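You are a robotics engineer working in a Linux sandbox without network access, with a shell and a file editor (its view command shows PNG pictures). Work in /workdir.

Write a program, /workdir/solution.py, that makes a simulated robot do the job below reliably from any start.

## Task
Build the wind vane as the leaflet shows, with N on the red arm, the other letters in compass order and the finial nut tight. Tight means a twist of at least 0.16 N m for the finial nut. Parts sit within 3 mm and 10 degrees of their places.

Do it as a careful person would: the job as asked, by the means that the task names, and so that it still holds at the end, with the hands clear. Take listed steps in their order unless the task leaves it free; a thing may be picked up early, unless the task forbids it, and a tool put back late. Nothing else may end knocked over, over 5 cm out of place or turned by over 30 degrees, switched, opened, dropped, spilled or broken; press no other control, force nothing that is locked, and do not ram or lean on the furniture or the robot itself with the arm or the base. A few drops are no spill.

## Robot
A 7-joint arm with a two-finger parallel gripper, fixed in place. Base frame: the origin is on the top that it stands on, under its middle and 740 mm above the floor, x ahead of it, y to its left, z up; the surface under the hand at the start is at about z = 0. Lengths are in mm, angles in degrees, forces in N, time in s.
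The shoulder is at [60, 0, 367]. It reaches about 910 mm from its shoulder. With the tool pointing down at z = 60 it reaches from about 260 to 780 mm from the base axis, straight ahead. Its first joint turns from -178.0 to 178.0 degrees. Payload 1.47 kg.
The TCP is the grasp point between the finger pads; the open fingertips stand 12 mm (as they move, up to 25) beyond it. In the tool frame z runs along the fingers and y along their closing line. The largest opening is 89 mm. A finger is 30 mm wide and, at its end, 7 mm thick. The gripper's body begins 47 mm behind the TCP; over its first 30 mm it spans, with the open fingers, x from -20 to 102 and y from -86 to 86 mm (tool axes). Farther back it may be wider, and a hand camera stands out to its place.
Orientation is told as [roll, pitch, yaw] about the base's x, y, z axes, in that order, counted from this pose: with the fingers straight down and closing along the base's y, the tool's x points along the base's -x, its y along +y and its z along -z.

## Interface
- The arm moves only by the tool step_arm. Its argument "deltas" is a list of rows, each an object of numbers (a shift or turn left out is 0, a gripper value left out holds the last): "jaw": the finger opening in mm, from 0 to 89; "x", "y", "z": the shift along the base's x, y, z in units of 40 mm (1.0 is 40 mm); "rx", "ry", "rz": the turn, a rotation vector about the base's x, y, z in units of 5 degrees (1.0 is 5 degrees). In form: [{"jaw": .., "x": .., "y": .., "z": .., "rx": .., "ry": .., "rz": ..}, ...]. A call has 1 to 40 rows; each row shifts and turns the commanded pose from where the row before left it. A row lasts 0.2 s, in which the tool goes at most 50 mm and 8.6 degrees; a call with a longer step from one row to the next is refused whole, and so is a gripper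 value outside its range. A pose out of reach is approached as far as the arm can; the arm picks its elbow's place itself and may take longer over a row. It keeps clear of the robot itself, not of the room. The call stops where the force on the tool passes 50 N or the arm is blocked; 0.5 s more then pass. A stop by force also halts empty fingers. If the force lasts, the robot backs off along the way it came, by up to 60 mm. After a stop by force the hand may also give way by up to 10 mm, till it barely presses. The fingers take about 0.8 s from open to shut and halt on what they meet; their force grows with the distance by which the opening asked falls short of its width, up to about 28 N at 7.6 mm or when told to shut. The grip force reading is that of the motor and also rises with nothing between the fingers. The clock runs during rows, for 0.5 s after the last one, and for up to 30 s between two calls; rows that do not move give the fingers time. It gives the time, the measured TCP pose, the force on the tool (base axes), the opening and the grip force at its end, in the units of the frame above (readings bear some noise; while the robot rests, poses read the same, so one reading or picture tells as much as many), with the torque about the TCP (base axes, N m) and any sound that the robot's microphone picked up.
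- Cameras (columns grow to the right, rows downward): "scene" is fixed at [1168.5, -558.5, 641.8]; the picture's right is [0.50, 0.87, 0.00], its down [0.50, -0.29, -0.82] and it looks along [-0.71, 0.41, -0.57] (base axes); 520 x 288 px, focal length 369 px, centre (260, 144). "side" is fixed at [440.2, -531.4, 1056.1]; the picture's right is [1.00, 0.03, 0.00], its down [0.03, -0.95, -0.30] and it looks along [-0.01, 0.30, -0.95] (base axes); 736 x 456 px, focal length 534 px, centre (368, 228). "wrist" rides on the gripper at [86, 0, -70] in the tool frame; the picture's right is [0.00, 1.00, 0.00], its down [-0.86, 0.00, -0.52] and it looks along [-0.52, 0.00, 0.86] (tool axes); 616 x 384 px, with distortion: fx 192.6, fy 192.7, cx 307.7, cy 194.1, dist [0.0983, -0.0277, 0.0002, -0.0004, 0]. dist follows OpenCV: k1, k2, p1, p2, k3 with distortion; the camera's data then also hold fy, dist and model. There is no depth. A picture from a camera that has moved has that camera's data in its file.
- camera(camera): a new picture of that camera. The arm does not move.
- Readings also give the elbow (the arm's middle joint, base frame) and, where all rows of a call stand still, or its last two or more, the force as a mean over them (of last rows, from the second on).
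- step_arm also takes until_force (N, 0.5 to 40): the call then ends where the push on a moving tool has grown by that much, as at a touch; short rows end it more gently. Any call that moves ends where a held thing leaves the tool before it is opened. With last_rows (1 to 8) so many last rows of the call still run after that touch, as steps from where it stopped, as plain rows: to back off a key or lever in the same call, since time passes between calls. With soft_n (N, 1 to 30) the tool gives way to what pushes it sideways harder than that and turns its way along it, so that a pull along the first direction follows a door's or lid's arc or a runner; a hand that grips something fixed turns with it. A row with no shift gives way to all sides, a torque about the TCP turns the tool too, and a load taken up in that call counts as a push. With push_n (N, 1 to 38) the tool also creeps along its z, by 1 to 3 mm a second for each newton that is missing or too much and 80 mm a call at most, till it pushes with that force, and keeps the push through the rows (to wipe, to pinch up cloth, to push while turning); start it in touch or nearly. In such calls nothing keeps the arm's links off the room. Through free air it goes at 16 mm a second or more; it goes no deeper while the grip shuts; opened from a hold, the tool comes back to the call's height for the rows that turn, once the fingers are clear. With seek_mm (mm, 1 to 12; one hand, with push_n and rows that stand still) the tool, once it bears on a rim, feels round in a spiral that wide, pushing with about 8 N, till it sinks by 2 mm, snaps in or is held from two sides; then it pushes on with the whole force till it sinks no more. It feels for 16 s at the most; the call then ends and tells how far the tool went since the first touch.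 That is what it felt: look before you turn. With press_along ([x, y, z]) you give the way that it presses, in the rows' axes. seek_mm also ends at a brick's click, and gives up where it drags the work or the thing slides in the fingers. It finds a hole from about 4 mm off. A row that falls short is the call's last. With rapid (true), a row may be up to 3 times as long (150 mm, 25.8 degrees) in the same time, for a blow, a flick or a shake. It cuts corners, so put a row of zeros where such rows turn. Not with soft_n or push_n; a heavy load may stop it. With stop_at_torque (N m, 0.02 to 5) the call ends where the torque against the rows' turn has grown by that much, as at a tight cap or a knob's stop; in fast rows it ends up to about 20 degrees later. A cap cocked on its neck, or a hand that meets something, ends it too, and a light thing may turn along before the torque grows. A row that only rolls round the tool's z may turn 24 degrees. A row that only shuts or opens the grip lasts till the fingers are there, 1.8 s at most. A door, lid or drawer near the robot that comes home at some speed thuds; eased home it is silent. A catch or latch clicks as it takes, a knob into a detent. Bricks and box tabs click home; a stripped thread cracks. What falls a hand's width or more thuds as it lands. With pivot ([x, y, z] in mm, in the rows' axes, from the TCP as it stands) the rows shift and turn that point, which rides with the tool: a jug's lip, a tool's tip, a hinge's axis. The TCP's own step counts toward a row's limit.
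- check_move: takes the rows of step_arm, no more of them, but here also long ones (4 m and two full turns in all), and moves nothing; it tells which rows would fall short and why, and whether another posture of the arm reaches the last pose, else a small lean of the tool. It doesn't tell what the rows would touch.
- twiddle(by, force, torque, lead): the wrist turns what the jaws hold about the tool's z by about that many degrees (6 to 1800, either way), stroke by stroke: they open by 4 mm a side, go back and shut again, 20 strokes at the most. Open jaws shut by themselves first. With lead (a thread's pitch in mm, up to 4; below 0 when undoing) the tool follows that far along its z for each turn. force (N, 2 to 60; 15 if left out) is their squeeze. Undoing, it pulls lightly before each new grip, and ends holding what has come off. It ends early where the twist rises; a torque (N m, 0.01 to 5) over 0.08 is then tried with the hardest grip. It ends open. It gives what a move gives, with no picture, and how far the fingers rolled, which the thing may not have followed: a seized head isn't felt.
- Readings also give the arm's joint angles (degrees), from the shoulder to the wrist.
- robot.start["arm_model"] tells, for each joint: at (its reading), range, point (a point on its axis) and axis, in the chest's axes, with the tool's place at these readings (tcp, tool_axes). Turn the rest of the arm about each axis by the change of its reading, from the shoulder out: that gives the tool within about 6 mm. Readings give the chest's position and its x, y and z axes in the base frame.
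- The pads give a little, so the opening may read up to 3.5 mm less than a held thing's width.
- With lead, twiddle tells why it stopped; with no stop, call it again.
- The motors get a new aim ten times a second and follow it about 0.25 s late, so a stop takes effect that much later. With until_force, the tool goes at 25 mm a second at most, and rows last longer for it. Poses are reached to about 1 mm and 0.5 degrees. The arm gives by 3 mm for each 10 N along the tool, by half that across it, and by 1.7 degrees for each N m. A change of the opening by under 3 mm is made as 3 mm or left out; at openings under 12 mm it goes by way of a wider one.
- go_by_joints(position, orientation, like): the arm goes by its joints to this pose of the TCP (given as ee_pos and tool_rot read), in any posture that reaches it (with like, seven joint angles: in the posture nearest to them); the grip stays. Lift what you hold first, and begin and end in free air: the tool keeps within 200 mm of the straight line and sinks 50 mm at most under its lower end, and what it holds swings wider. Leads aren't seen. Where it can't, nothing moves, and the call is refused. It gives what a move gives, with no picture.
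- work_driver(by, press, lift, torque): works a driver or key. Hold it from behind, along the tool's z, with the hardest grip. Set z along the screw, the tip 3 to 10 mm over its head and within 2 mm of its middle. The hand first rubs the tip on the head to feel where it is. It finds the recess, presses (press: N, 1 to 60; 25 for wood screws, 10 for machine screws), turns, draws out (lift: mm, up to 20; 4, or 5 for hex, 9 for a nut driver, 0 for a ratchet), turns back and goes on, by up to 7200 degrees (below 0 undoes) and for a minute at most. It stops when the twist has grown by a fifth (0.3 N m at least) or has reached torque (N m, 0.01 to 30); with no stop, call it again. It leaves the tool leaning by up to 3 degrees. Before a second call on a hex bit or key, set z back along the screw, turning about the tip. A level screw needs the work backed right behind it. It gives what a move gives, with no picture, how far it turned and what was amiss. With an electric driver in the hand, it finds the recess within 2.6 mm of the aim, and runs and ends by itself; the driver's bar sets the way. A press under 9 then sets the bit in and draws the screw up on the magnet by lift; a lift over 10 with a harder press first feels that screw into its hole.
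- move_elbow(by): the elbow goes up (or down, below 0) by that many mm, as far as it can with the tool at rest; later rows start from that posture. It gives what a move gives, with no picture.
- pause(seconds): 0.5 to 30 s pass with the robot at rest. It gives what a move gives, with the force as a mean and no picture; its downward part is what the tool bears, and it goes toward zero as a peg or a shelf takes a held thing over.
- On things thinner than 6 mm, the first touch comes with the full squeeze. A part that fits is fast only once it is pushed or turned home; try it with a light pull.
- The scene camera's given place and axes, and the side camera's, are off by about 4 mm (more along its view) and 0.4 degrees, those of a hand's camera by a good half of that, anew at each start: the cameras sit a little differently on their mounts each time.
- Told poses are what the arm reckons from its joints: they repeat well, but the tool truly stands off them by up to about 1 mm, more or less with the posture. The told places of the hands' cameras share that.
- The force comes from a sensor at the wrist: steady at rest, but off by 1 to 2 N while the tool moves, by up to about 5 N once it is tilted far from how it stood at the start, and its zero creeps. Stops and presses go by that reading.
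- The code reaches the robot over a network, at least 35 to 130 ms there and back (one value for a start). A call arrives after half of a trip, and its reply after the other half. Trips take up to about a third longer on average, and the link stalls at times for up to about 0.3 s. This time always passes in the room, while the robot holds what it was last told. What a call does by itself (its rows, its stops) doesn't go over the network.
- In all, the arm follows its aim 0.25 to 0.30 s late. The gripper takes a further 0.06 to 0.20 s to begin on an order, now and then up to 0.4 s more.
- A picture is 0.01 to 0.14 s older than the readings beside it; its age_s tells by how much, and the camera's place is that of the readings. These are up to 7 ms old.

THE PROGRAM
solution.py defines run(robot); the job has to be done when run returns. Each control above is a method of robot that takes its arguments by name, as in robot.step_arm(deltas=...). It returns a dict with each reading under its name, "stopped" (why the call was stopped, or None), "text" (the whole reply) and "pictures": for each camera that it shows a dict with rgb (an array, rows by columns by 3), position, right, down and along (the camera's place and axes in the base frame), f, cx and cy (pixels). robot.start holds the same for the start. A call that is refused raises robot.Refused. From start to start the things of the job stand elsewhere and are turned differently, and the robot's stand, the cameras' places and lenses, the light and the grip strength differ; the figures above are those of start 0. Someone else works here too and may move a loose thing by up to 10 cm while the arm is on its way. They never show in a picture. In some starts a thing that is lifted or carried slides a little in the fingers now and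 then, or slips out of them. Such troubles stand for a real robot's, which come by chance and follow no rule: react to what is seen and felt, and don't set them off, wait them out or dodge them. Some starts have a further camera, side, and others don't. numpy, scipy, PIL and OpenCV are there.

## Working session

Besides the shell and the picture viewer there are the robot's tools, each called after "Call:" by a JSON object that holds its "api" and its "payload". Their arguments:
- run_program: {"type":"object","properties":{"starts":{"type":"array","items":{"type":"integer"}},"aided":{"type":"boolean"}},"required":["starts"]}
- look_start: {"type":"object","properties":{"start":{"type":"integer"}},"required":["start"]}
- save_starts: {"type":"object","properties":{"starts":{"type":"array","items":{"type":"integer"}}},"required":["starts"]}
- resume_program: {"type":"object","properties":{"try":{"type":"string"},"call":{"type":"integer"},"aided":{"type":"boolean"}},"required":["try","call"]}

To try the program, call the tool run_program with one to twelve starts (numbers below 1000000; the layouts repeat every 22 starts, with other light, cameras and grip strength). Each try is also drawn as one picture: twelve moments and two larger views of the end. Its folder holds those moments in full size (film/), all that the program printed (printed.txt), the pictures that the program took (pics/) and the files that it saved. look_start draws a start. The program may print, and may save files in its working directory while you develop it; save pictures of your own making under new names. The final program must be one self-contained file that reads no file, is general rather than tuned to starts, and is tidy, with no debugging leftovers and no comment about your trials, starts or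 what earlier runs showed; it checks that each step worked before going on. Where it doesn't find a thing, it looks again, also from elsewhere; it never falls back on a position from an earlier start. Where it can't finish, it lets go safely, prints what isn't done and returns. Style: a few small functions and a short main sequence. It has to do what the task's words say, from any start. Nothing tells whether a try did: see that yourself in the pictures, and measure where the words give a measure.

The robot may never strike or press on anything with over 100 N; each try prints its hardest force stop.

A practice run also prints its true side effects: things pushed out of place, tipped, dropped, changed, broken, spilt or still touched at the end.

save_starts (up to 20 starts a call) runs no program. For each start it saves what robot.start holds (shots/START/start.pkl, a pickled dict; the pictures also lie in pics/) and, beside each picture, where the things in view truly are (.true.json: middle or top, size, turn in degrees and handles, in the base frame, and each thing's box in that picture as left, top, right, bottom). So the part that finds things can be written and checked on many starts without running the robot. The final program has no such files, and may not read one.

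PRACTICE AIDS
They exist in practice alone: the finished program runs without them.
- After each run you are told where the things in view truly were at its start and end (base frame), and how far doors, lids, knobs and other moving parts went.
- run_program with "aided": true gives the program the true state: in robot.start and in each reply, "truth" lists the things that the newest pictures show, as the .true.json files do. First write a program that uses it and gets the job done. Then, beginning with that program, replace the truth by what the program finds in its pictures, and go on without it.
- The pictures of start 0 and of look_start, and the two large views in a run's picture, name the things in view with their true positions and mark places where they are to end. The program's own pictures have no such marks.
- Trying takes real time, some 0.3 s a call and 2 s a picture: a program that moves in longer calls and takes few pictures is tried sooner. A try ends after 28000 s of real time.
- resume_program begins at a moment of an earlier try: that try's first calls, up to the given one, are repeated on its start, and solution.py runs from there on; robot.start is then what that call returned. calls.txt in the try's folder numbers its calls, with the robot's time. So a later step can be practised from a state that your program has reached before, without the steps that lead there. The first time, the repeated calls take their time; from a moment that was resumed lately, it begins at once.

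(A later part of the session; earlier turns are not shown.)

```bash
cd /workdir && cat src/50_fit.py src/55_search.py
```

```text
# ---------------------------------------------------------------- fitting models to pictures

Match = namedtuple('Match', 'points pull miss weight support')
# offsets: of the joints' readings; error: in how the camera sits; clarity: how plainly its pictures show edges.
Calibration = namedtuple('Calibration', 'offsets error clarity', defaults=(np.zeros(7), pose(), 1))


def hand_pieces(opening):
    side, end = opening / 2, tip(opening)
    finger = [box((-17, 17), (side, side + 8), (end - 45, end + 1)), box((-13, 13), (side + 2, side + 15), (end - 45, end - 9)),
              np.vstack([box((-20, 20), (side + 2, side + 20), [end - 26]), box((-20, 20), (8, 0.7 * side + 62), [-60])])]
    return [*finger, *[piece * (1, -1, 1) for piece in finger], box((-40, 40), (-60, 60), (-160, -45))]


@cache
def faces(part, opening=0):
    """The planes of each piece of a model."""
    return [np.unique(ConvexHull(piece).equations.round(4), axis=0)
            for piece in (hand_pieces(opening) if part == 'hand' else PIECES[part])]


@cache
def edges(part):
    """Short stretches of a model's edges: middle, span and the normals of the faces on both sides."""
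    spacing, rows = max(1.5, np.median(np.ptp(np.vstack(PIECES[part]), axis=0)) / 50), []
    for piece in PIECES[part]:
        hull = ConvexHull(piece)
        for i, k in product(range(len(hull.simplices)), range(3)):
            normals = hull.equations[[i, hull.neighbors[i, k]], :3]
            if i < hull.neighbors[i, k] and normals[0] @ normals[1] < 0.9999:
                a, b = piece[np.delete(hull.simplices[i], k)]
                count = int(norm(b - a) / spacing) + 1
                rows += [(a + (t + 0.5) / count * (b - a), (b - a) / count, *normals) for t in range(count)]
    rows = np.array(rows)
    for planes, (out, back) in product(faces(part), ((2, 3), (3, 2))):
        beside = rows[:, 0] + 0.5 * rows[:, out] - 0.15 * rows[:, back]
        rows = rows[(beside @ planes[:, :3].T + planes[:, 3]).max(1) > 0]
    return rows


def covered(points, eye, T, pieces):
    """Which points a thing at pose T hides from the eye."""
    hidden, ends = np.zeros(len(points), bool), apply(inverse(T), np.vstack([points, eye]))
    for planes in pieces:
        heights = ends @ planes[:, :3].T + planes[:, 3] + 0.3
        near, far = heights[:-1], heights[-1]
        t = near / (near - far + 1e-9)
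        enter = np.where(near > 0, np.where(far > 0, 2, t), 0).max(1)
        hidden |= enter < np.where((near <= 0) & (far > 0), t, 1).min(1)
    return hidden


def camera_pose(picture):
    return pose(picture['position'], np.column_stack([picture[axis] for axis in ('right', 'down', 'along')]))


class View:
    """A picture of the hand camera, freed of its distortion."""
    ZOOM = 1.5

    def __init__(self, picture, readings, calibration):
        K = np.array([[picture['f'], 0, picture['cx'] - 0.5], [0, picture['fy'], picture['cy'] - 0.5], [0, 0, 1]])
        self.size = np.multiply(picture['rgb'].shape[1::-1], self.ZOOM).astype(int)
        self.focal, self.centre = self.ZOOM * picture['f'], self.ZOOM * K[:2, 2]
        lens = np.column_stack([self.focal * X, self.focal * Y, (*self.centre, 1)])
        maps = cv2.initUndistortRectifyMap(K, np.array(picture['dist']), None, lens, self.size, cv2.CV_32FC1)
        self.rgb = cv2.remap(picture['rgb'], *maps, cv2.INTER_CUBIC, borderMode=cv2.BORDER_REPLICATE)
        self.valid = cv2.erode(cv2.remap(np.ones(picture['rgb'].shape[:2], np.uint8), *maps, cv2.INTER_NEAREST),
                               np.ones((7, 7)), borderValue=0)
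        self.joints, self.opening = np.array(readings['joint angles']), readings['gripper_width']
        self.told = told_pose(readings), camera_pose(picture)
        self.correct(calibration)

    def correct(self, calibration):
        self.tool, self.camera = warp(self.joints, calibration.offsets) @ self.told @ [pose(), calibration.error]
        self.clarity = calibration.clarity

    @cached_property
    def slopes(self):
        return [cv2.Scharr(self.rgb, cv2.CV_16S, *way) for way in ((1, 0), (0, 1))]

    @cached_property
    def masks(self):
        """For each colour its pixels, packed as bits; the teal of the bench sets the white balance."""
        logs = np.log(np.float32(self.rgb) + 8)
        some = logs[::4, ::4][self.valid[::4, ::4] > 0]
        teal = (some[:, 1:] - some[:, :1]).min(1) > 0.1
        red, green, blue = cv2.split(logs - np.median(some[teal] if teal.any() else some, 0))
        redness = red - green - 0.42
        strength, hue = cv2.cartToPolar(redness, green - blue - 0.05, angleInDegrees=True)
        tints = np.dstack([(hue + 90) % 360 - 90, strength, green, redness])
        return {colour: np.packbits(cv2.inRange(tints, *zip(*limits))) for colour, limits in TINTS.items()}

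    @cached_property
    def bench(self):
        """The pixels within the outline of the bench top."""
        teal = cv2.morphologyEx(self.coloured(['teal']) * self.valid, cv2.MORPH_OPEN, np.ones((5, 5)))
        blobs = [blob for blob in cv2.findContours(teal, cv2.RETR_EXTERNAL, cv2.CHAIN_APPROX_SIMPLE)[0]
                 if cv2.contourArea(blob) > 2000]
        return cv2.fillConvexPoly(teal, cv2.convexHull(np.vstack(blobs)), 1) > 0 if blobs else teal > 0

    def coloured(self, colours):
        bits = np.bitwise_or.reduce([self.masks[colour] for colour in colours])
        return np.unpackbits(bits, count=self.valid.size).reshape(self.valid.shape) > 0

    def project(self, points):
        local = apply(inverse(self.camera), points)
        return self.focal * local[..., :2] / np.maximum(local[..., 2:], 1) + self.centre

    def sees(self, points, things):
        """Which points are in the picture and not hidden."""
        seen, eye = sample(self.valid, self.project(points)[None])[0] > 0, self.camera[:3, 3]
        seen[seen] = ~covered(points[seen], eye, self.tool, faces('hand', round(self.opening)))
        for name, T in things.items():
            middle, radius = bounds(name)
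            rays, line = points[seen] - eye, apply(T, middle[None])[0] - eye
            near = np.flatnonzero(seen)[norm(np.cross(unit(rays), line), axis=1) < radius]
            if len(near):
                seen[near] = ~covered(points[near], eye, T, faces(kind(name)))
        return seen

    def outline(self, name, T, things):
        """The stretches of a thing's edges that show in the picture."""
        rows = edges(kind(name))
        facing = np.einsum('nk,njk->nj', unit(apply(inverse(T), self.camera[None, :3, 3]) - rows[:, 0]), rows[:, 2:])
        rim = (facing[:, 0] > 0) != (facing[:, 1] > 0)
        crease = (facing.min(1) > 0.1) & ((rows[:, 2] * rows[:, 3]).sum(1) < 0.8)
        rows = rows[rim | crease]
        return rows[self.sees(apply(T, rows[:, 0]), {**things, name: T})]

    def match(self, rows, T, reach):
        """Looks across each stretch, within reach (pixels), for the edge in the picture."""
        points = apply(T, rows[:, 0])
        at = self.project(points)
        span = self.project(apply(T, rows[:, 0] + rows[:, 1])) - at
        along, steps = unit(span), np.arange(-int(2 * reach) - 2, int(2 * reach) + 3)
        across = along[:, ::-1] * (1, -1)
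        slope = np.stack([sample(image, at[:, None] + steps[:, None] * across[:, None]) for image in self.slopes], -1) / 32
        height, slant = [norm(np.einsum('nsck,nk->nsc', slope, way), axis=2) for way in (across, along)]
        before, peak, after = height[:, :-2], height[:, 1:-1], height[:, 2:]
        miss = steps[1:-1] + 0.5 * (after - before) / np.maximum(2 * peak - before - after, 1e-6)
        clear = np.maximum(peak - slant[:, 1:-1], 0) * (peak >= np.maximum(before, after))
        worth = clear / (clear + 6) * np.exp(-0.5 * np.minimum(miss / reach, 9) ** 2)
        edge = np.arange(len(rows)), worth.argmax(1)
        local = apply(inverse(self.camera), points)
        pull = np.column_stack([across, -(across * local[:, :2]).sum(1) / local[:, 2]]) * self.focal / local[:, 2:]
        return Match(points, pull @ self.camera[:3, :3].T, miss[edge].clip(-50, 50), worth[edge], norm(span, axis=1))


def sample(image, at):
    return cv2.remap(image, np.float32(at), None, cv2.INTER_LINEAR) if at.size else np.zeros(at.shape[:2] + image.shape[2:])


@cache
def bounds(name):
    """Middle and radius of a ball round a thing."""
    corners = np.vstack(PIECES[kind(name)])
    middle = (corners.min(0) + corners.max(0)) / 2
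    return middle, norm(corners - middle, axis=1).max()


def middle_of(name, T):
    return apply(T, bounds(name)[0][None])[0]


def levers(points, pull, about):
    """How a shift (mm) and a turn (degrees) about a point move the edges across the picture."""
    return np.hstack([pull, np.radians(np.cross(points - about, pull))])


def twisted(T, twist, about):
    return pose(about + twist[:3], turn_matrix(twist[3:])) @ shifted(T, -about)


def fit(views, name, T, things, doubt, reach, axes=np.eye(3)):
    """Fits a thing's edges to the pictures. doubt: how far shift and turn may be off, for each of the axes.

    Returns the pose and the share of its outline that the pictures bear out."""
    start, about, twist = T, middle_of(name, T), np.zeros(6)
    scale = np.kron(np.eye(2), axes) / doubt
    stiffness = scale @ scale.T
    for turn, width in enumerate(np.geomspace(reach, 1.1, 9)):
        if turn % 3 == 0:
            outlines = [view.outline(name, T, things) for view in views]
        found = Match(*map(np.concatenate, zip(*[view.match(rows, T, width) for view, rows in zip(views, outlines)])))
        J, weight = levers(found.points, found.pull, middle_of(name, T)), found.weight * found.support / (4 * width ** 2)
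        twist += np.linalg.solve(J.T * weight @ J + stiffness, J.T * weight @ found.miss - stiffness @ twist)
        T = twisted(start, twist, about)
    return T, found.weight @ found.support / (found.support.sum() + 20) / views[0].clarity


def calibrate(views, name, T, things):
    """Calibrates arm and camera by pictures of one upright thing. Returns its pose and the calibration."""
    start, about, twist = T, middle_of(name, T), np.zeros(19)
    stiffness = np.diag(np.power([10, 10, 0.3, 0.05, 0.05, 5, 3, 3, 6, 0.4, 0.4, 0.4, *[0.2] * 7], -2.))
    for width in np.geomspace(9, 1.1, 18):
        normal, pull = stiffness.copy(), -stiffness @ twist
        for view in views:
            found = view.match(view.outline(name, T, things), T, width)
            camera, *joints = [-levers(found.points, found.pull, A[:3, 3]) @ np.kron(np.eye(2), A[:3, :3])
                               for A in (view.camera, *frames(view.joints))]
            J = np.column_stack([levers(found.points, found.pull, middle_of(name, T)), camera,
                                 *[joint[:, 5 - i % 2] for i, joint in enumerate(joints)]])
            weight = found.weight * found.support / (4 * width ** 2)
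            normal, pull = normal + J.T * weight @ J, pull + J.T * weight @ found.miss
        twist += np.linalg.solve(normal, pull)
        T, calibration = twisted(start, twist[:6], about), Calibration(twist[12:], pose(twist[6:9], turn_matrix(twist[9:12])))
        for view in views:
            view.correct(calibration)
    return T, calibration._replace(clarity=min(fit(views, name, T, things, [0.1] * 6, 1.2)[1] / 0.6, 1.1))


# ---------------------------------------------------------------- finding things by colour and shape

Guess = namedtuple('Guess', 'score name pose')

# Limits of hue (degrees), strength, lightness and redness (logs of ratios).
ANY = (-999, 999)
TINTS = {
    'teal': ((135, 225), (0.25, 9), (-1.2, 9), ANY),
    'red': ((-15, 32), (0.5, 9), ANY, ANY),
    'orange': ((28, 76), ANY, (-9, 0.3), (0.48, 9)),
    'copper': ((28, 86), (0.25, 9), (-9, 0.3), (0.12, 9)),
    'gold': ((70, 105), (0.5, 9), ANY, (-9, 0.48)),
    'wood': ((42, 95), (0.2, 1.5), (-1.2, 9), (-9, 0.48)),
    'white': (ANY, (0, 0.25), (-0.55, 9), ANY),
    'paper': (ANY, (0, 0.25), (0.1, 9), ANY),
    'grey': (ANY, (0, 0.2), (-1.3, 0.4), ANY),
    'black': (ANY, (0, 0.5), (-9, -0.5), (-0.42, 9)),
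    'seal': ((-25, 42), (0.13, 1.3), (-1.1, 0.6), ANY)}
COLOURS = {
    **dict.fromkeys('ESW', ['white']), **dict.fromkeys(('board', 'rest'), ['wood']),
    'N': ['red'], 'bearing': ['seal'], 'hub': ['grey'], 'scoop': ['orange'], 'cover': ['black'],
    'vane': ['copper'], 'nut': ['gold'], 'cross': ['black', 'grey', 'red'], 'leaflet': ['paper']}
# Turns that leave a thing's silhouette much the same.
TWINS = {**dict.fromkeys(('N', 'E', 'S', 'board', 'rest'), yawed([180])), 'hub': yawed(range(15, 120, 15)),
         'scoop': pose(7 * Z, turn_matrix(np.outer(range(45, 360, 45), unit(np.array([52, 0, 12]))))) @ pose(-7 * Z)}
UPRIGHT, TUMBLED = (5, 5, 0.2, 0.1, 0.1, 10), (5, 5, 5, 10, 10, 10)


def best(guesses):
    return max(guesses, key=lambda found: found.score)


def grown(mask):
    return cv2.dilate(np.uint8(mask), np.ones((5, 5))) > 0


def silhouette(view, pieces, T):
    mask = np.zeros_like(view.valid)
    for piece in pieces:
        points = apply(T, np.linspace(piece[:, None], piece, 12).reshape(-1, 3) if len(piece) == 8 else piece)
        points = points[(points - view.camera[:3, 3]) @ view.camera[:3, 2] > 10]
        if len(points):
            cv2.fillConvexPoly(mask, cv2.convexHull(view.project(points).clip(-9999, 9999).astype(np.int32)), 1)
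    return grown(mask)


def evidence(view, colours, things):
    """Per pixel: how much it speaks for a further thing of these colours, and whether it tells anything."""
    sought = grown(view.coloured(colours)) & ~view.coloured(['teal'])
    telling = (view.valid > 0) & ~silhouette(view, hand_pieces(view.opening), view.tool)
    if colours != ['paper']:
        telling &= view.bench | ~sought
    for name, T in things.items():
        if name in ('easel', 'stand'):
            telling &= ~silhouette(view, PIECES[name], T)
        elif kind(name) != 'walls':
            telling &= ~(silhouette(view, PIECES[kind(name)], T) & grown(view.coloured(COLOURS[kind(name)])) & sought)
    return cv2.GaussianBlur(np.float32(np.dstack([np.where(sought, 1, -1) * telling, telling])), (0, 0), 1.2)


def votes(views, maps, points):
    """The mean vote for each row of points; near views count most, and blind ones a little."""
    vote = weight = 0
    for view, image in zip(views, maps):
        nearness = 1 / ((points[:, :1] - view.camera[:3, 3]) ** 2).sum((1, 2))
        ayes, telling = sample(image, view.project(points)).mean(1).T
        vote, weight = vote + nearness * ayes, weight + nearness * (telling + 0.8 / len(views))
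    return vote / weight * (1 + 0.8 / len(views))


@cache
def marks(part):
    """Points spread over a thing that show its colour."""
    margin = 0.96 * edges('leaflet')[:, 0] + 0.04 * SHEET.mean(0)
    points = {'bearing': lathe((8.2, 10), sides=70), 'leaflet': margin}.get(part, surface(part))
    chosen, far = [], np.full(len(points), np.inf)
    for _ in range(70):
        chosen.append(points[far.argmax()])
        far = np.minimum(far, norm(points - chosen[-1], axis=1))
    return np.array(chosen)


def likeness(views, maps, part, poses):
    """How well the silhouette of a thing lies on its colour, from -1 to 1."""
    points = apply(poses, marks(part))
    return votes(views, maps, points) - 0.03 * np.maximum(-1 - points[..., 2].min(1), 0)


@cache
def rests(part):
    """Poses in which a part can lie on the bench."""
    planes, middle = ConvexHull(np.vstack(PIECES[part])).equations, surface(part).mean(0)
    feet = middle - planes[:, :3] * (planes @ (*middle, 1))[:, None]
    stable = planes[(feet @ planes[:, :3].T + planes[:, 3]).max(1) < 0.3]
    lying = pose(-stable[:, 3:] * Z, np.array([Rotation.align_vectors([-Z], [down])[0].as_matrix() for down in stable[:, :3]]))
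    leaning = pose(9 * Z, spin(0, RANDOM.uniform(0, 360, len(lying)))) @ pose(-7 * Z)
    return np.vstack([lying, leaning]) if part == 'scoop' else lying


def climb(views, maps, part, spots, yaws, tumbled):
    """Tries many poses at some spots and improves the best of them at random."""
    count, (middle, radius) = 6000 if tumbled else 1500, bounds(part)
    poses = yawed(RANDOM.choice(yaws, count)) @ (RANDOM.choice(rests(part), count) if tumbled else pose())
    shifts = RANDOM.choice(spots, count) - apply(poses, RANDOM.choice(marks(part), (count, 1)))[:, 0]
    shifts[:, 2] = RANDOM.choice([0, 0, 12], count) * (part in SITES)
    poses = shifted(poses, shifts)
    scores = likeness(views, maps, part, poses)
    spread = np.multiply((1, 1, 0.5 * tumbled, tumbled, 0.7 * tumbled, 2), np.repeat((2 + radius / 12, 7), 3))
    for keep, scale in zip(np.geomspace(count / 50, 8, 11).astype(int), np.geomspace(1.3, 0.1, 11)):
        poses, twists = poses[np.argsort(-scores)[:keep]], RANDOM.normal(0, scale, (keep, 20, 6)) * spread
        twists[:, 0], about = 0, apply(poses, middle[None])
        turns = turn_matrix(twists[..., 3:].reshape(-1, 3)).reshape(keep, 20, 3, 3)
        tried = pose(about + twists[..., :3], turns) @ shifted(poses[:, None], -about)
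        scores = likeness(views, maps, part, tried.reshape(-1, 4, 4)).reshape(keep, 20)
        poses, scores = tried[np.arange(keep), scores.argmax(1)], scores.max(1)
    kept = []
    for T in poses[np.argsort(-scores)]:
        if all(np.greater(gap(T, other), (8, 25)).any() for other in kept):
            kept.append(T)
    return kept[:3]


def judged(views, maps, name, T, things, tumbled):
    """Fits a rough pose to the edges and scores it; lying poses start a little behind."""
    if name == 'bearing' and T[2, 2] < -0.5:
        T = T @ pose(10 * Z, DOWN)
    T, share = fit(views, name, T, things, TUMBLED if tumbled else UPRIGHT, 4 + bounds(name)[1] / 30)
    return Guess(share + 0.4 * likeness(views, maps, kind(name), T[None])[0] - 0.06 * tumbled, name, T)


def guess(views, maps, names, things, spots, yaws):
    """Guesses at what lies at some spots: upright at first, then in any pose."""
    guesses = []
    for tumbled in [True] if kind(names[0]) == 'scoop' else [False, True] if kind(names[0]) in SITES else [False]:
        if max([found.score for found in guesses], default=0) < 0.8:
            for name in names:
                poses = climb(views, maps, kind(name), spots, yaws, tumbled)
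                poses += [poses[0] @ turn for turn in TWINS.get(kind(name), ())]
                guesses += [judged(views, maps, name, T, things, tumbled) for T in poses]
    return guesses


def search(views, names, things, area, tries, yaws=range(360)):
    """Guesses, the best first, at the likeliest places of an area, for things of one colour."""
    maps = [evidence(view, COLOURS[kind(names[0])], things) for view in views]
    hot = np.max([[votes(views, maps, row[:, None] + height * Z) for row in area] for height in (8, 20)], 0).clip(0, 1) ** 2
    radius, guesses = bounds(names[0])[1], []
    for _ in range(tries):
        heat = cv2.GaussianBlur(hot, (0, 0), radius / 4 / norm(area[0, 1] - area[0, 0]))
        seed = area.reshape(-1, 3)[heat.argmax()]
        spots = area[(hot > 0.1) & (norm(area - seed, axis=2) < radius)]
        if not len(spots):
            break
        blur = [norm(view.camera[:3, 3] - seed) / (sample(image, view.project(seed[None, None]))[0, 0, 1] + 0.3 * view.sees(seed[None], {})[0] + 0.01)
                for view, image in zip(views, maps)]
        guesses += guess(*[[items[i] for i in np.argsort(blur)[:4]] for items in (views, maps)], names, things, spots, yaws)
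        hot[norm(area - seed, axis=2) < 0.7 * radius] = 0
    return sorted(guesses, key=lambda found: -found.score)


def patch(T, xs, ys, spacing=4):
    """A grid of points on the bench."""
    x, y = np.meshgrid(np.arange(*xs, spacing), np.arange(*ys, spacing))
    return apply(T, np.dstack([x, y, 0 * x])) * (1, 1, 0)


LOOKALIKES = [[['board'], ['rest']], [['N'], ['vane'], ['nut'], ['scoop 1', 'scoop 2', 'scoop 3']],
              [['E', 'S', 'W'], ['hub'], ['cover']], [['bearing']]]


def discover(views, wanted, things, area, spare=1, least=0.45):
    """Searches an area for some things, those of strong colours first; returns the poses of those found."""
    found = {}
    for group in LOOKALIKES:
        guesses, known = [], {**things, **found}
        group = [[name for name in names if name in wanted] for names in group]
        for names in filter(None, group):
            guesses += search(views, sorted(set(map(kind, names))), known, area, sum(map(len, group)) + spare)
        for score, part, T in sorted(guesses, key=lambda guess: -guess.score):
            names = [name for name in wanted if kind(name) == part and name not in found]
            if names and score > least and not any(overlap(part, T, *other) for other in found.items()):
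                found[names[0]] = T
    return found


def overlap(name, T, other, U):
    """Whether two things would take up the same room."""
    inside = [(apply(inverse(U) @ T, surface(name)) @ planes[:, :3].T + planes[:, 3]).max(1) < 1 for planes in faces(kind(other))]
    return np.any(inside, 0).mean() > (0.25 if kind(other) not in SITES else 0.08)
```

```bash
cd /workdir && cat src/60_scene.py
```

```text
# ---------------------------------------------------------------- keeping track of the bench

ABOVE_ALL, ABOVE_PARTS, ABOVE_BENCH = 285, 110, 50
SHIFTED, NEARLY = (3, 3, 0.7, 0.1, 0.1, 2), (1.5, 1.5, 0.7, 1, 1, 3)
MOVABLE, BORNE_OUT = ('board', 'rest', *STEPS), 0.4


class Scene:
    """Where the things are, as the hand camera has seen them."""

    def __init__(self, arm):
        self.arm, self.things, self.seated, self.last_seen = arm, {'stand': pose()}, [], {}
        self.mount = inverse(arm.tool) @ camera_pose(arm.reply['pictures']['wrist'])
        self.calibration, self.surveyed = Calibration(), False

    def put(self, name, T):
        """Notes where a thing is; what is seated on it goes along."""
        for other in self.seated:
            if carrier(other) == name:
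                self.put(other, T @ inverse(self.things[name]) @ self.things[other])
        self.things[name] = T
        self.last_seen.pop(name, None)

    def lose(self, name, near):
        self.things.pop(name, None)
        self.last_seen[name] = near * (1, 1, 0)
        if name in self.seated:
            self.seated.remove(name)

    def loose(self):
        return [name for name in STEPS if name not in self.seated]

    def missing(self):
        return [name for name in MOVABLE if name not in self.things]

    def picture(self):
        return View(self.arm.robot.camera(camera='wrist')['pictures']['wrist'], self.arm.reply, self.calibration)

    def look(self, targets, ways, distance, floor):
        """Pictures of some targets, each from its way, as far as the arm can get there."""
        space, views = Space(self.things), []
        for target, way in zip(*np.broadcast_arrays(targets, ways)):
            for tool in viewpoints(space, self.arm, self.mount, target, way, distance, floor)[:3]:
                with suppress(Trouble):
                    self.arm.travel(space, hand_balls(round(self.arm.opening)), tool, floor=floor)
                    views.append(self.picture())
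                    break
        if not views:
            raise Trouble('the camera cannot get there')
        return views

    def look_round(self, target, distance, sides=(-100, 0, 100), floor=ABOVE_BENCH):
        return self.look(target, spin(2, heading(-target) + np.array(sides)) @ (0.8 * X + Z), distance, floor)

    def look_over_bench(self):
        spots = [(x, y, 0) for y in (130, -120) for x in np.sign(y) * np.array([330, 110, -110, -330])]
        ways = [Z - 0.25 * np.sign(y) * Y for _, y, _ in spots]
        cross = self.things['cross']
        return self.look(apply(cross, np.array(spots)), ways @ cross[:3, :3].T, 250, ABOVE_PARTS)

    def refit(self, views, name, doubt, reach=4, axes=np.eye(3)):
        """Fits a thing to new pictures, and tells whether they bear it out."""
        T, share = fit(views, name, self.things[name], without(self.things, name), doubt, reach, axes)
        if share > BORNE_OUT:
            self.put(name, T)
        return share > BORNE_OUT

    def find_cross(self):
        """Looks down from high up, ever wider, till the cross is seen. Its red arm gives its y axis."""
        views = []
        for sides in ((-50, 0, 50), (25, -25), (-95, 95)):
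            ways = spin(2, sides) @ X
            views += self.look(SHOULDER * X + 380 * ways, Z - 0.15 * ways, 400, ABOVE_ALL)
            found = search(views, ['cross'], {'stand': pose()}, patch(pose(), (0, 800), (-600, 600), 6), 5)
            if found and found[0].score > (0.62 if len(views) < 6 else 0.5):
                turned = found[0].pose @ yawed([0, 90, 180, 270])
                arms = apply(turned, box((-9, 0, 9), range(50, 120, 5), [ARM_TOP]))
                self.put('cross', turned[votes(views, [evidence(view, ['red'], {}) for view in views], arms).argmax()])
                return views
        raise Trouble('the cross is not to be seen')

    def find_leaflet(self, views):
        """Tries every pose for the leaflet, which stands on an easel beyond the red arm."""
        maps = [evidence(view, COLOURS['leaflet'], {}) for view in views]
        spots = box(range(-300, 301, 15), range(200, 421, 10), [0])
        poses = self.things['cross'] @ pose(spots, spin(2, range(-45, 46, 5))[:, None])
        scores = np.ravel([likeness(views, maps, 'leaflet', row) for row in poses])
        likeliest = np.vstack(poses)[np.argsort(-scores)[:60:5]]
        self.put('easel', best(judged(views, maps, 'leaflet', T, {}, False) for T in likeliest).pose)

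    def survey(self):
        """Finds the cross, the leaflet and the parts, and learns how the camera sits on the hand."""
        self.arm.move(shifted(self.arm.tool, max(ABOVE_ALL + 60 - self.arm.tool[2, 3], 0) * Z))
        self.arm.jaws(0)
        self.things.update({f'walls {turn}': yawed(turn) @ pose(450 * X) for turn in (-45, 0, 45)})
        views = self.find_cross()
        cross = self.things['cross']
        self.things = {'stand': pose(), 'cross': cross, 'walls': cross}
        views += self.look(apply(cross, box((-120, 120), [300], [80])), cross[:3, :3] @ (Z - 0.6 * Y), 380, ABOVE_ALL)
        self.find_leaflet(views)
        views += self.look_over_bench()
        views += self.look_round(cross[:3, 3] + 40 * Z, 220, (-135, -45, 45, 135), ABOVE_PARTS)
        self.things['cross'], self.calibration = calibrate(views, 'cross', cross, self.things)
        self.arm.offsets = self.calibration.offsets
        self.arm.rest()
        for view in views:
            view.correct(self.calibration)
        self.put('easel', fit(views, 'leaflet', self.things['easel'], {}, UPRIGHT, 8)[0])
        self.things.update(discover(views, self.missing(), self.things, patch(cross, *BENCH)))
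        self.surveyed = True

    def bare(self, views, name):
        """In what share of a thing's place the pictures show the bare bench."""
        points, bare = apply(self.things[name], marks(kind(name))), []
        for view in views:
            mask = view.coloured(['teal', 'wood']) & ~grown(view.coloured(COLOURS[kind(name)]))
            bare += list(sample(np.float32(mask), view.project(points[view.sees(points, self.things)])[None])[0])
        return np.mean(bare) if len(bare) > 25 else 0

    def forget_moved(self, views):
        for name in MOVABLE:
            if name in self.things and self.bare(views, name) > 0.6:
                self.lose(name, middle_of(name, self.things[name]))

    def find_on_cross(self, name):
        """Looks whether a part has got onto its seat, or hangs on the mast above it."""
        top = entry(name) if name in HEIGHTS else 0
        heights = {0, *range(top, 0 if name == 'bearing' else max(top - 20, 0), -4)}
        places = [shifted(seat, height * Z) for height in heights for seat in seats(self.things, name)[:3]]
        views = self.review(middle_of(name, shifted(places[0], top / 2 * Z)))
        maps = [evidence(view, COLOURS[kind(name)], self.things) for view in views]
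        found = best(judged(views, maps, name, T, self.things, True) for T in places)
        if found.score > 0.6:
            self.put(name, found.pose)
        return name in self.things

    def find_again(self, name):
        """Searches for a thing round the place where it was last, and then all over the bench."""
        if name in self.last_seen:
            near = self.last_seen.pop(name)
            views = self.look_round(near, 260, floor=ABOVE_PARTS)
            self.forget_moved(views)
            self.things.update(discover(views, self.missing(), self.things, patch(pose(near), *[(-220, 220)] * 2), 1, 0.6))
        if name not in self.things:
            views = self.look_over_bench()
            self.forget_moved(views)
            self.things.update(discover(views, self.missing(), self.things, patch(self.things['cross'], *BENCH), 3))
        return name in self.things

    def best_guess(self, views, name):
        """What lies about where a loose part was, and just how."""
        T, radius, others = self.things[name], bounds(name)[1] + 10, without(self.things, name)
        kin = {kind(other) for other in self.loose() if COLOURS[kind(other)] == COLOURS[kind(name)]}
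        maps = [evidence(view, COLOURS[kind(name)], others) for view in views]
        guesses = search(views, sorted(kin), others, patch(pose(middle_of(name, T)), *[(-radius, radius)] * 2, 3), 1)
        return best(guesses + [judged(views, maps, kind(name), T, others, tumbled) for tumbled in (False, True)])

    def inspect(self, name):
        """Looks closely at a loose part, to learn just how it lies and whether its neighbours have moved."""
        middle = middle_of(name, self.things[name])
        views = self.look_round(middle, 150 + bounds(name)[1] / 3)
        score, part, T = self.best_guess(views, name)
        if score < 0.5:
            self.lose(name, middle)
            raise Trouble('it is not where it was')
        if part != kind(name):
            self.things.update({name: self.things[part]} if part in self.things else {}, **{part: T})
            raise Trouble(f'that was {part}')
        self.put(name, T)
        self.forget_moved(views)
        for other in self.neighbours(name, 70):
            if overlap(name, T, other, self.things[other]):
                self.lose(other, middle)
            elif not self.refit(views, other, NEARLY):
                score, part, U = self.best_guess(views, other)
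                if score > 0.6 and part == kind(other):
                    self.put(other, U)
        for other in set(self.last_seen) & set(self.missing()):
            self.find_again(other)

    def neighbours(self, name, within, T=None):
        """The loose parts near a part, or near a pose T of it, the nearest first."""
        gaps = {other: distance(self.things[name] if T is None else T, name, self.things[other], other)
                for other in self.loose() if other != name and other in self.things}
        return [other for other in sorted(gaps, key=gaps.get) if gaps[other] < within]

    def follow_cross(self):
        """Searches for the cross round the place where it stood."""
        cross = self.things['cross']
        views = self.look_round(cross[:3, 3], 330, floor=2 * ABOVE_PARTS)
        found = search(views, ['cross'], without(self.things, 'cross', *self.seated),
                       patch(cross, (-220, 220), (-220, 220), 6), 2, heading(cross[:3, 0]) + np.arange(-40, 40))
        if found and found[0].score > 0.5:
            self.put('cross', found[0].pose)

    def follow_spin(self, views, name, riders):
        """Finds how far a part has turned on the mast, by its edges and by the colour of the riders that turn with it."""
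        self.put(name, centred(self.things, name))
        T, others = self.things[name], without(self.things, name, *riders)
        maps = [evidence(view, COLOURS[kind(riders[0])], others) for view in views if riders]

        def colour(turned):
            return sum((likeness(views, maps, kind(rider), turned @ inverse(T) @ self.things[rider]) for rider in riders),
                       np.zeros(len(turned)))

        turned = T @ yawed(np.arange(-60, 60, 1.5) * (1 if name == 'hub' else 3))
        fits = [fit(views, name, U, without(self.things, name), (0.5, 0.5, 0.5, 0.3, 0.3, 4), 5)
                for U in (turned[colour(turned).argmax()], *turned[::8])]
        self.put(name, max(fits, key=lambda found: found[1] + 0.3 * colour(found[0][None])[0])[0])

    def review(self, target, sides=(-55, 55)):
        """Looks at what is built so far, which may have shifted or turned. Returns the pictures."""
        views = self.look_round(target, 170, sides)
        if not self.refit(views, 'cross', SHIFTED, 6):
            self.follow_cross()
        if 'hub' in self.seated:
            self.follow_spin(views, 'hub', [name for name in self.seated if carrier(name) == 'hub'])
        if 'vane' in self.seated:
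            self.follow_spin(views, 'vane', ['vane'])
        self.forget_moved(views)
        return views

    def confirm(self, name, seat):
        """Looks whether a part has come to sit on its seat; from other sides too, if that is not plain."""
        self.things[name] = seat
        self.seated.append(name)
        for sides in ((-55, 55), (-125, 0, 125)):
            views = self.review(middle_of(name, seat), sides)
            if name in self.seated and self.refit(views, name, (2, 2, 3, 3, 3, 5), 5) and sits(self.things, name):
                return
        self.lose(name, seat[:3, 3])
        raise Trouble('it does not sit on its seat')

    def check_all(self):
        """Looks from high above and from all sides whether the parts are still on."""
        self.forget_moved(self.look_round(self.things['cross'][:3, 3] + 60 * Z, 260, (-135, -45, 45, 135), 2 * ABOVE_PARTS))
```

```bash
cd /workdir && cat src/70_steps.py src/90_run.py; cat dev/wrap.py dev/truthpose.py
```

```text
# ---------------------------------------------------------------- handling the parts

TOUCH = 1.6


def grip(scene, name, hold):
    """Shuts the jaws on a part. Returns the hold as it has turned out, and the poses that lift the part."""
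    arm, lying = scene.arm, on_top(name, scene.things[name])
    path = pick_path(Space(without(scene.things, name)), name, hold, lying)
    arm.jaws(hold.opening)
    arm.travel(Space(scene.things), hand_balls(hold.opening), *path)
    if not scene.refit([scene.picture()], name, NEARLY):
        raise Trouble('it is not where it was')
    above, tool, *lift = scene.things[name] @ inverse(lying) @ path
    if arm.move(backed(tool, 25), 10, until_force=6) or arm.move(tool, 5, until_force=6):
        arm.move(above)
        raise Trouble('the hand met something')
    arm.jaws(0)
    if not arm.holds(hold):
        arm.jaws(hold.opening)
        arm.move(above)
        raise Trouble('the jaws missed it')
    return hold._replace(tool=hold.tool @ pose((inverse(tool) @ arm.tool)[:3, 3] * (1, 0, 1))), lift


def pick(scene, name, hold):
    """Takes a part up, and returns the hold as it has turned out."""
    hold, lift = grip(scene, name, hold)
    del scene.things[name]
    for goal in lift:
        scene.arm.move(goal, 8, until_force=12)
    return hold


def carry(scene, name, plan, above):
    """Brings the held part to the loft above its place, which it first meets at that height."""
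    arm, tool = scene.arm, plan.place @ plan.hold.tool
    loads = [load_balls(name, inverse(tool) @ shifted(plan.place, -sag * Z)) for sag in (0, SAG)]
    if not arm.empty():
        arm.travel(Space(scene.things), np.vstack([hand_balls(plan.hold.width), *loads]), *place_path(tool, above + LOFT))
    if arm.empty():
        raise Trouble('it slipped out')


def seen_in_hand(scene, view, name, hold):
    """The pose of the held part in the tool's frame: as it was gripped, unless it has plainly slid down or swung."""
    tool, across = scene.arm.tool, scene.arm.tool[:3, 1]
    gripped, down = tool @ inverse(hold.tool), unit(across * across[2] - Z)
    sight = middle_of(name, gripped) - view.camera[:3, 3]
    maps = [evidence(view, COLOURS[kind(name)], scene.things)]

    def fitted(T, third, doubt, handicap):
        aside = unit(np.cross(across, third))
        T, share = fit([view], name, T, scene.things, doubt, 5, np.column_stack([aside, across, np.cross(aside, across)]))
        return Guess(share + 0.4 * likeness([view], maps, kind(name), T[None])[0] - handicap, name, T)

    guesses = [fitted(gripped, sight, (1.5, 0.5, 0.15, 1, 3, 1), 0)]
    for sag in range(3, SAG + 8, 3):
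        guesses.append(fitted(shifted(gripped, sag * down), down, (0.3, 0.5, 3, 1, 0.7, 1), 0.05))
    for sag, swing in product((0, 5, 10), (12, -12, 25, -25)):
        swung = shifted(tool, sag * down) @ pose(18 * Z, spin(1, swing)) @ pose(-18 * Z) @ inverse(hold.tool)
        guesses.append(fitted(swung, sight, (2, 0.5, 0.7, 1, 4, 1), 0.12))
    for axis, swing in product((1, 2), (5, -5, 10, -10, 16, -16)) if kind(name) == 'scoop' else ():
        rolled = gripped @ pose(CUP_MIDDLE, spin(axis, swing)) @ pose(-CUP_MIDDLE)
        guesses.append(fitted(rolled, sight, (1.5, 0.5, 0.7, 1.5, 3, 1.5), 0.06))
    return inverse(tool) @ best(guesses).pose


def lower(arm, goal, zero, rims, slack):
    """Feels the tool down to a goal, slowly at the rims (heights above it), and circles where the part catches.

    Tells whether the part got there but for the slack, or else out of the fingers."""
    circles = 2 * len(rims)
    for _ in range(80):
        miss, force = (goal - arm.tool)[:3, 3], arm.force - zero
        left, caught = -miss[2], force[2] > TOUCH
        if left < (slack if caught else 0.3) or arm.empty():
            return True
        if not caught:
            step = np.clip(min(left - rim - 2.5 for rim in (*rims, 0) if left > rim - 4), 0.9, 8)
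            aside = 0.7 * miss[:2] if left > max(rims) + 0.5 else 0.15 * force[:2]
            arm.nudge(*[np.r_[aside, -step] / 2] * 2)
        elif circles:
            arm.circle(1.7 - 0.6 * (circles % 2 == 0))
            circles -= 1
        else:
            break
    return False


def press(arm, goal, zero, most):
    """Pushes the tool down to a goal with at most that force. Once in touch, it gives way sideways."""
    step = 0.8
    for _ in range(80):
        miss, force = (goal - arm.tool)[:3, 3], arm.force - zero
        if miss[2] > -0.2 or force[2] > most:
            break
        aside = 0.15 * force[:2] + 0.5 * miss[:2] * (norm(force) < TOUCH)
        arm.nudge(*[np.r_[aside, -step] / 2] * 2)
        left = (arm.tool - goal)[2, 3]
        step = np.clip(min(1.5 * (-miss[2] - left), left - 3), 0.9, 4)


def release(scene, name, hold, T):
    scene.arm.jaws(hold.opening)
    scene.things[name] = T
    scene.arm.move(backed(scene.arm.tool, HOVER), 10, until_force=8)


def set_down(scene, name, plan):
    """Lays the held part on the bench."""
    arm = scene.arm
    carry(scene, name, plan, 0)
    held = seen_in_hand(scene, scene.picture(), name, plan.hold)
    tool = plan.place @ plan.hold.tool
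    sag = apply(plan.place, surface(name))[:, 2].min() - apply(tool @ held, surface(name))[:, 2].min()
    lower(arm, shifted(tool, sag * Z), arm.rest(), [0], CLEAR)
    release(scene, name, plan.hold, arm.tool @ held)


def line_up(scene, name, plan, above):
    """Brings the held part just above its place, by one picture of both. Returns the place and the tool's pose there."""
    on_carrier = inverse(scene.things[carrier(name)]) @ plan.place
    carry(scene, name, plan, above)
    view = scene.picture()
    held = seen_in_hand(scene, view, name, plan.hold)
    scene.things[name] = scene.arm.tool @ held
    sight = unit(plan.place[:3, 3] - view.camera[:3, 3])
    axes, along = spin(2, heading(sight)), 0.1 + 0.9 * sight[2] ** 4
    moved = not scene.refit([view], 'cross', (3 * along, *SHIFTED[1:]), 4, axes) and scene.bare([view], 'cross') > 0.25
    if carrier(name) == 'hub':
        scene.put('hub', centred(scene.things, 'hub'))
        scene.refit([view], 'hub', (0.7 * along, 0.7, 0.5, 0.3, 0.3, 5), 4, axes)
    del scene.things[name]
    place = scene.things[carrier(name)] @ on_carrier
    if moved:
        raise Trouble('the cross has moved')
    if not scene.arm.holds(plan.hold) or Space(scene.things).room(place @ inverse(held), hand_balls(plan.hold.width)) < -1:
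        raise Trouble('it has slid too far in the hand')
    scene.arm.move(shifted(place @ inverse(held), (above + 5) * Z), 4, until_force=6)
    return place, place @ inverse(held)


def feel_on(scene, name, plan, rims, slack, beyond=0):
    """Lowers the held part to its place, which it returns. Where it stays on the rim, it is tried a little aside and looked at anew."""
    arm = scene.arm
    for turns in ((0, 1, 2), (0, 3, 4), (5, 6, 7)):
        place, goal = line_up(scene, name, plan, rims[0])
        plan, zero = plan._replace(place=place), arm.rest()
        for turn in turns:
            aside = 1.2 * np.sqrt(turn) * spin(2, 137.5 * turn) @ X
            if lower(arm, shifted(goal, aside - beyond * Z), zero, np.add(rims, beyond), slack + beyond):
                return place
            arm.nudge(2 * Z, 2 * Z)
        arm.move(shifted(goal, (rims[0] + LOFT) * Z), 4)
    raise Trouble('it does not go on')


def slide_on(scene, name, plan):
    """Slides the held part onto its tab, its peg or the mast, and lets go."""
    above = entry(name)
    place = feel_on(scene, name, plan, [above, above - THREAD] if name in HEIGHTS else [above], 6)
    release(scene, name, plan.hold, place)
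    scene.confirm(name, place)


def fork(mast, yaw, tilt, height):
    """The tool's pose with its fingers on both sides of the mast and their lowest corners at a height."""
    R = spin(2, yaw) @ DOWN @ spin(1, tilt)
    return pose((*mast[:2], height + 3.5) - R @ (-12.5 * np.sign(R[2, 0]) * (tilt != 0), 0, tip(FORK) - 3.5), R)


def fork_path(scene):
    """Tool poses for pushing the bearing down: flat as far as the mast's tip allows, and tilted for the rest."""
    space, mast, foot = Space(without(scene.things, 'bearing')), scene.things['cross'][:3, 3], MAST_FOOT + 10
    paths = [[fork(mast, yaw, *stage) for stage in ((0, MAST_TOP + 22), (0, foot + 24), (0, foot + 29),
                                                    (tilt, foot + 29), (tilt, foot - 2))]
             for yaw in range(0, 360, 20) for tilt in (40, -40)]
    paths = [path for path in paths if space.room(np.array(path), hand_balls(FORK)).min() > 1]
    costs = [min(space.ways(*path)[1], default=np.inf) + 0.1 * gap(path[0], scene.arm.tool)[1] + pose_cost(path[-1], FORK)
             for path in paths]
    if min(costs, default=np.inf) == np.inf:
        raise Trouble('no room to press it down')
    return paths[np.argmin(costs)]


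def press_bearing(scene):
    """Pushes the bearing down the mast with the fingertips."""
    arm, path = scene.arm, fork_path(scene)
    arm.jaws(FORK)
    arm.travel(Space(scene.things), hand_balls(FORK), *path)
    for start, goal in (path[:2], path[3:]):
        arm.move(start, 10)
        press(arm, goal, arm.rest(), 41)
        left = (arm.tool - goal)[2, 3]
        arm.nudge(*[3 * Z] * 5)
        if left > 5:
            break
    arm.jaws(30)
    arm.move(backed(arm.tool, HOVER), 10, until_force=8)
    scene.confirm('bearing', seats(scene.things, 'bearing')[0])


def fit_bearing(scene, name, plan):
    """Starts the tight bearing on the mast, and then presses it home."""
    arm = scene.arm
    place, goal = line_up(scene, name, plan, 3)
    zero, goal = arm.rest(), shifted(goal, -2 * Z)
    for radius in (1, 1.7, 2.4):
        press(arm, goal, zero, 3.5)
        arm.circle(radius)
    press(arm, shifted(goal, -3 * Z), zero, 14)
    release(scene, name, plan.hold, place)
    press_bearing(scene)


def tighten_nut(scene, hold):
    """Turns the gripped nut tight. After each turn the pads are set so low that they cover it all the way down."""
    arm, seat = scene.arm, seats(scene.things, 'nut')[0]
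    low = pose((*arm.tool[:2, 3], seat[2, 3] + 3 + tip(hold.width)), arm.tool[:3, :3])
    for _ in range(10):
        stop = arm.note(arm.robot.twiddle(by=360, force=15, torque=NUT_TORQUE, lead=NUT_LEAD)) or ''
        if 'torque asked for' in stop or arm.empty():
            break
        arm.move(low, 3, until_force=6)
    release(scene, 'nut', hold, seat)
    if 'torque asked for' not in stop:
        scene.lose('nut', seat[:3, 3])
        raise Trouble('it does not get tight')
    scene.confirm('nut', seat)


def screw_on_nut(scene, name, plan):
    """Sets the nut on the thread and turns it tight."""
    feel_on(scene, name, plan, [3], 1.2, beyond=2)
    if not scene.arm.holds(plan.hold):
        raise Trouble('it slipped out')
    tighten_nut(scene, plan.hold)


# ---------------------------------------------------------------- the job

def let_go(scene, name, hold, lying):
    """Frees the hand of a part: on a clear spot of the bench, or else on whatever is under it."""
    arm = scene.arm
    for _ in range(2):
        with suppress(Trouble):
            arm.rest()
            if not arm.empty() and (plan := parking_plan(scene.things, name, hold, lying)):
                return set_down(scene, name, plan)
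    if not arm.empty():
        arm.move(shifted(arm.tool, -arm.tool[2, 3] * Z), 4, until_force=4)
        release(scene, name, hold, arm.tool)
    scene.lose(name, arm.tool[:3, 3])


def handle(scene, name, plan, finish):
    """Picks a part and has finish bring it to its place. Where that fails, the hand is freed."""
    lying = scene.things[name]
    plan = plan._replace(hold=pick(scene, name, plan.hold))
    try:
        finish(scene, name, plan)
    except Trouble:
        if name not in (*scene.things, *scene.last_seen):
            let_go(scene, name, plan.hold, lying)
        scene.review(scene.things['cross'][:3, 3] + 60 * Z)
        raise


def advance(scene, name):
    """Seats a part, or else makes that easier: by clearing its seat, laying it anew or moving a neighbour."""
    if not (name in scene.things or scene.find_on_cross(name) or scene.find_again(name)):
        raise Trouble('it is not to be seen')
    scene.inspect(name)
    if name != 'nut' and sits(scene.things, name):
        return scene.confirm(name, scene.things[name])
    if name == 'bearing' and on_mast(scene.things, name):
        return press_bearing(scene)
    blockers = scene.neighbours(name, 6, seats(scene.things, name)[0])
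    if not blockers and (plan := direct_plan(scene.things, name)):
        if name == 'nut' and on_mast(scene.things, name):
            return tighten_nut(scene, grip(scene, name, plan.hold)[0])
        return handle(scene, name, plan, {'bearing': fit_bearing, 'nut': screw_on_nut}.get(name, slide_on))
    moves = [(other, None) for other in blockers] or [
        (name, direct_plan), (name, staging_plan), *[(other, None) for other in (*scene.neighbours(name, 60), name)]]
    for mover, onward in moves:
        if mover != name:
            scene.inspect(mover)
        if plan := staging_plan(scene.things, mover, onward):
            return handle(scene, mover, plan, set_down)
    raise Trouble('the hand cannot get at it')


def run(robot):
    scene, tries = Scene(Arm(robot)), Counter()
    while scene.loose() and tries[name := scene.loose()[0]] < 10:
        tries[name] += 1
        try:
            if not scene.surveyed:
                scene.survey()
            advance(scene, name)
            if not scene.loose():
                scene.check_all()
        except Trouble as trouble:
            print(f'{name}: {trouble}')
    print('Not done: ' + ', '.join(scene.loose()) if scene.loose() else 'The wind vane is built.')


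# ======================== dev logging ========================
import pickle, time, functools, traceback, sys
LOG = open('log.txt', 'w')
np.set_printoptions(precision=1, suppress=True, linewidth=220)
DEV = dict(depth=0, truth={}, arm=None, scene=None, pics=0, states=[])
def log(*a): print('%5.0f %s' % (DEV['arm'].reply['clock'] if DEV['arm'] else 0, ' ' * DEV['depth']), *a, file=LOG, flush=True)
def brief(a):
    if isinstance(a, (str, int, float, bool)) or a is None: return str(a)
    if isinstance(a, Plan): return 'Plan(%s lean %.0f at %s up %s)' % (brief(a.hold), lean(a.place @ a.hold.tool), a.place[:3, 3], a.place[2, :3])
    if isinstance(a, Hold): return 'Hold(w%.0f c%.0f skew%.0f)' % (a.width, a.cost, gap(a.aim, a.tool)[1])
    if isinstance(a, np.bool_): return str(a)
    if isinstance(a, list) and a and isinstance(a[0], View): return 'views%s' % [v.n for v in a]
    if isinstance(a, list) and a and isinstance(a[0], Guess): return ' '.join('%s %.2f %s' % (g.name, g.score, against(g.name, g.pose)) for g in a[:3])
    return ''
def against(name, T):
    th = true_poses(DEV['truth'].values())
    ks = [k for k in th if kind(k) == kind(name)]
    if not ks: return '?'
    k = min(ks, key=lambda k: norm(middle_of(k, th[k]) - middle_of(k, T)))
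    d = middle_of(k, T) - middle_of(k, th[k]); a = turn_between(th[k], T)
    if kind(k) in ('bearing', 'cover', 'nut'): a = np.degrees(np.arccos(T[2, 2].clip(-1, 1)))
    elif kind(k) == 'hub': a = np.array([np.degrees(np.arccos(T[2, 2].clip(-1, 1))), (heading(T[:3, 0]) - heading(th[k][:3, 0]) + 60) % 120 - 60])
    return 'err%s%s' % (d, np.round(a))
def traced(owner, name, quiet=False):
    f = getattr(owner, name) if not isinstance(owner, dict) else owner[name]
    @functools.wraps(f)
    def g(*a, **k):
        if not quiet: log(name, *filter(None, map(brief, a)))
        DEV['depth'] += 1; t = time.process_time()
        try: r = f(*a, **k)
        except Trouble as e:
            DEV['depth'] -= 1; log('!!', name, e); raise
        DEV['depth'] -= 1; t = time.process_time() - t
        if brief(r) not in ('', 'None') or name.endswith('plan') or t > 15 and quiet: log('->', name, brief(r), '%.0fs' % t)
        return r
    if isinstance(owner, dict): owner[name] = g
    else: setattr(owner, name, g)
for _n in 'advance grip carry set_down slide_on fit_bearing screw_on_nut tighten_nut press_bearing direct_plan staging_plan parking_plan let_go release lower press'.split(): traced(globals(), _n)
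for _n in ('search', 'route'): traced(globals(), _n, True)
for _n in 'survey find_on_cross find_again inspect confirm lose follow_cross'.split(): traced(Scene, _n)
traced(Scene, 'look', True); traced(Arm, 'travel', True)
_note, _init, _fit, _discover, _advance, _run, _nudge, _line_up, _jaws, _seen = Arm.note, Scene.__init__, fit, discover, advance, run, Arm.nudge, line_up, Arm.jaws, seen_in_hand
def note(self, reply):
    r = _note(self, reply); DEV['arm'] = self
    if r: log('STOP', r[:150], self.tool[:3, 3], self.force, self.opening)
    if 'fingers rolled' in reply: log('twiddle', reply['fingers rolled'], self.tool[:3, 3], self.force)
    return r
Arm.note = note
_hop = Arm.hop
def hop(self, q):
    q0, t0 = self.joints, self.reply['clock']
    ok = _hop(self, q)
    if not ok and self.joints is q0: log('HOP refused', q0, q)
    elif not ok or self.reply['clock'] - t0 > 35: log('HOP', ok, '%.1fs' % (self.reply['clock'] - t0), q0, q, self.joints)
    return ok
Arm.hop = hop
def nudge(self, *shifts):
    r = _nudge(self, *shifts); log('.', 'circle %.1f' % norm(shifts[0]) if len(shifts) > 8 else np.sum(shifts, 0), self.tool[:3, 3], 'F', self.force, self.opening); return r
Arm.nudge = nudge
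def jaws(self, o):
    r = _jaws(self, o)
    if o == 0: log('shut', self.opening, 'F', self.force, 'lean %.0f' % lean(self.tool))
    return r
Arm.jaws = jaws
def take_truth(reply):
    new = reply.get('truth') or []
    for t in new:
        key = t['name']
        if key == 'wind scoop':
            old = [k for k, u in DEV['truth'].items() if u['name'] == key]
            near = [k for k in old if norm(np.subtract(DEV['truth'][k]['centre'], t['centre'])) < 12]
            key = near[0] if near else 'scoop%d' % len(old)
        DEV['truth'][key] = t
def picture(self):
    reply = self.arm.robot.camera(camera='wrist'); take_truth(reply)
    view = View(reply['pictures']['wrist'], self.arm.reply, self.calibration)
    DEV['pics'] += 1; view.n = DEV['pics']
    DEV['states'].append(dict(n=view.n, clock=self.arm.reply['clock'], position=reply['pictures']['wrist']['position'], tool=self.arm.tool, joints=self.arm.joints, opening=self.arm.opening, cal=tuple(self.calibration),
                              readings={k: self.arm.reply[k] for k in ('ee_pos', 'tool_rot', 'joint angles', 'gripper_width')},
                              things=dict(self.things), seated=list(self.seated), truth=reply.get('truth')))
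    return view
Scene.picture = picture
def fit(views, name, T, things, doubt, reach, *a):
    U, share = _fit(views, name, T, things, doubt, reach, *a)
    if sys._getframe(1).f_code.co_name not in ('judged', '<genexpr>', '<listcomp>', 'follow_spin', 'fitted'):
        log('fit', name, [v.n for v in views], 'share %.2f' % share, 'moved', middle_of(name, U) - middle_of(name, T), turn_between(T, U), against(name, U))
    return U, share
def seen_in_hand(scene, view, name, hold):
    held = _seen(scene, view, name, hold); tool = scene.arm.tool; DEV['states'][-1].update(hold=tuple(hold), held=name)
    log('INHAND', name, view.n, 'lean %.0f camup %.1f' % (lean(tool), tool[2, 0]), 'nominal', against(name, tool @ inverse(hold.tool)), 'used', against(name, tool @ held), 'w', scene.arm.opening)
    return held
_spin = Scene.follow_spin
def follow_spin(self, views, name, riders):
    T = self.things[name]; _spin(self, views, name, riders)
    log('spin', name, turn_between(T, self.things[name]), against(name, self.things[name]), 'yaw on cross %.0f' % heading((inverse(self.things['cross']) @ self.things[name])[:3, 0]))
Scene.follow_spin = follow_spin
def discover(*a, **k):
    found = _discover(*a, **k); log('discovered', *['%s %s |' % (n, against(n, T)) for n, T in found.items()]); return found
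_cal = calibrate
def calibrate(views, *a):
    r = _cal(views, *a); log('CAL', against('cross', r[0]), np.round(r[1][0] * 10), r[1][1][:3, 3], turn_between(pose(), r[1][1]), 'clarity %.2f' % r[1][2]); return r
def advance(scene, name):
    DEV['scene'] = scene
    DEV['states'].append(dict(n=None, clock=scene.arm.reply['clock'], name=name, joints=scene.arm.joints, cal=tuple(scene.calibration), things=dict(scene.things), seated=list(scene.seated), last_seen=dict(scene.last_seen), mount=scene.mount))
    try: return _advance(scene, name)
    finally: pickle.dump(DEV['states'], open('states.pkl', 'wb'))
def run(robot):
    t = time.process_time()
    try: _run(robot)
    except Exception: log(traceback.format_exc()); print(traceback.format_exc()[-400:])
    pickle.dump(DEV['states'], open('states.pkl', 'wb'))
    log('END cpu %.0f' % (time.process_time() - t))
TRUE_NAMES = {'north letter':'N','east letter':'E','south letter':'S','west letter':'W','ball bearing':'bearing','cup hub':'hub','wind scoop':'scoop','hub cover':'cover','fish vane':'vane','finial nut':'nut','compass cross':'cross','leaflet':'leaflet','cup board':'board','vane rest':'rest'}
def true_poses(things):
    out = {}; k = 0
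    for t in things:
        n = TRUE_NAMES.get(t['name'])
        if n is None: continue
        pts = np.vstack(PIECES[n]); mid = (pts.min(0) + pts.max(0)) / 2
        if n == 'leaflet': mid = np.array([0, 0, 133.])
        if n == 'board': mid = np.array([0, 0, 10.])
        R = spin(2, t['yaw'])
        if n == 'scoop':
            k += 1; n = f'scoop {k}'
            if t['tilt'] > 60:
                ext = t['foot_top_z'][1] - t['foot_top_z'][0]
                R = R @ (spin(0, 90) if ext < 23 else spin(1, -(ext - 20) / 77 * 57.3) @ spin(0, -90))
        if n == 'vane': R = R @ spin(1, t['tilt'])
        out[n] = pose(np.array(t['centre']) - R @ mid, R)
    return out
```

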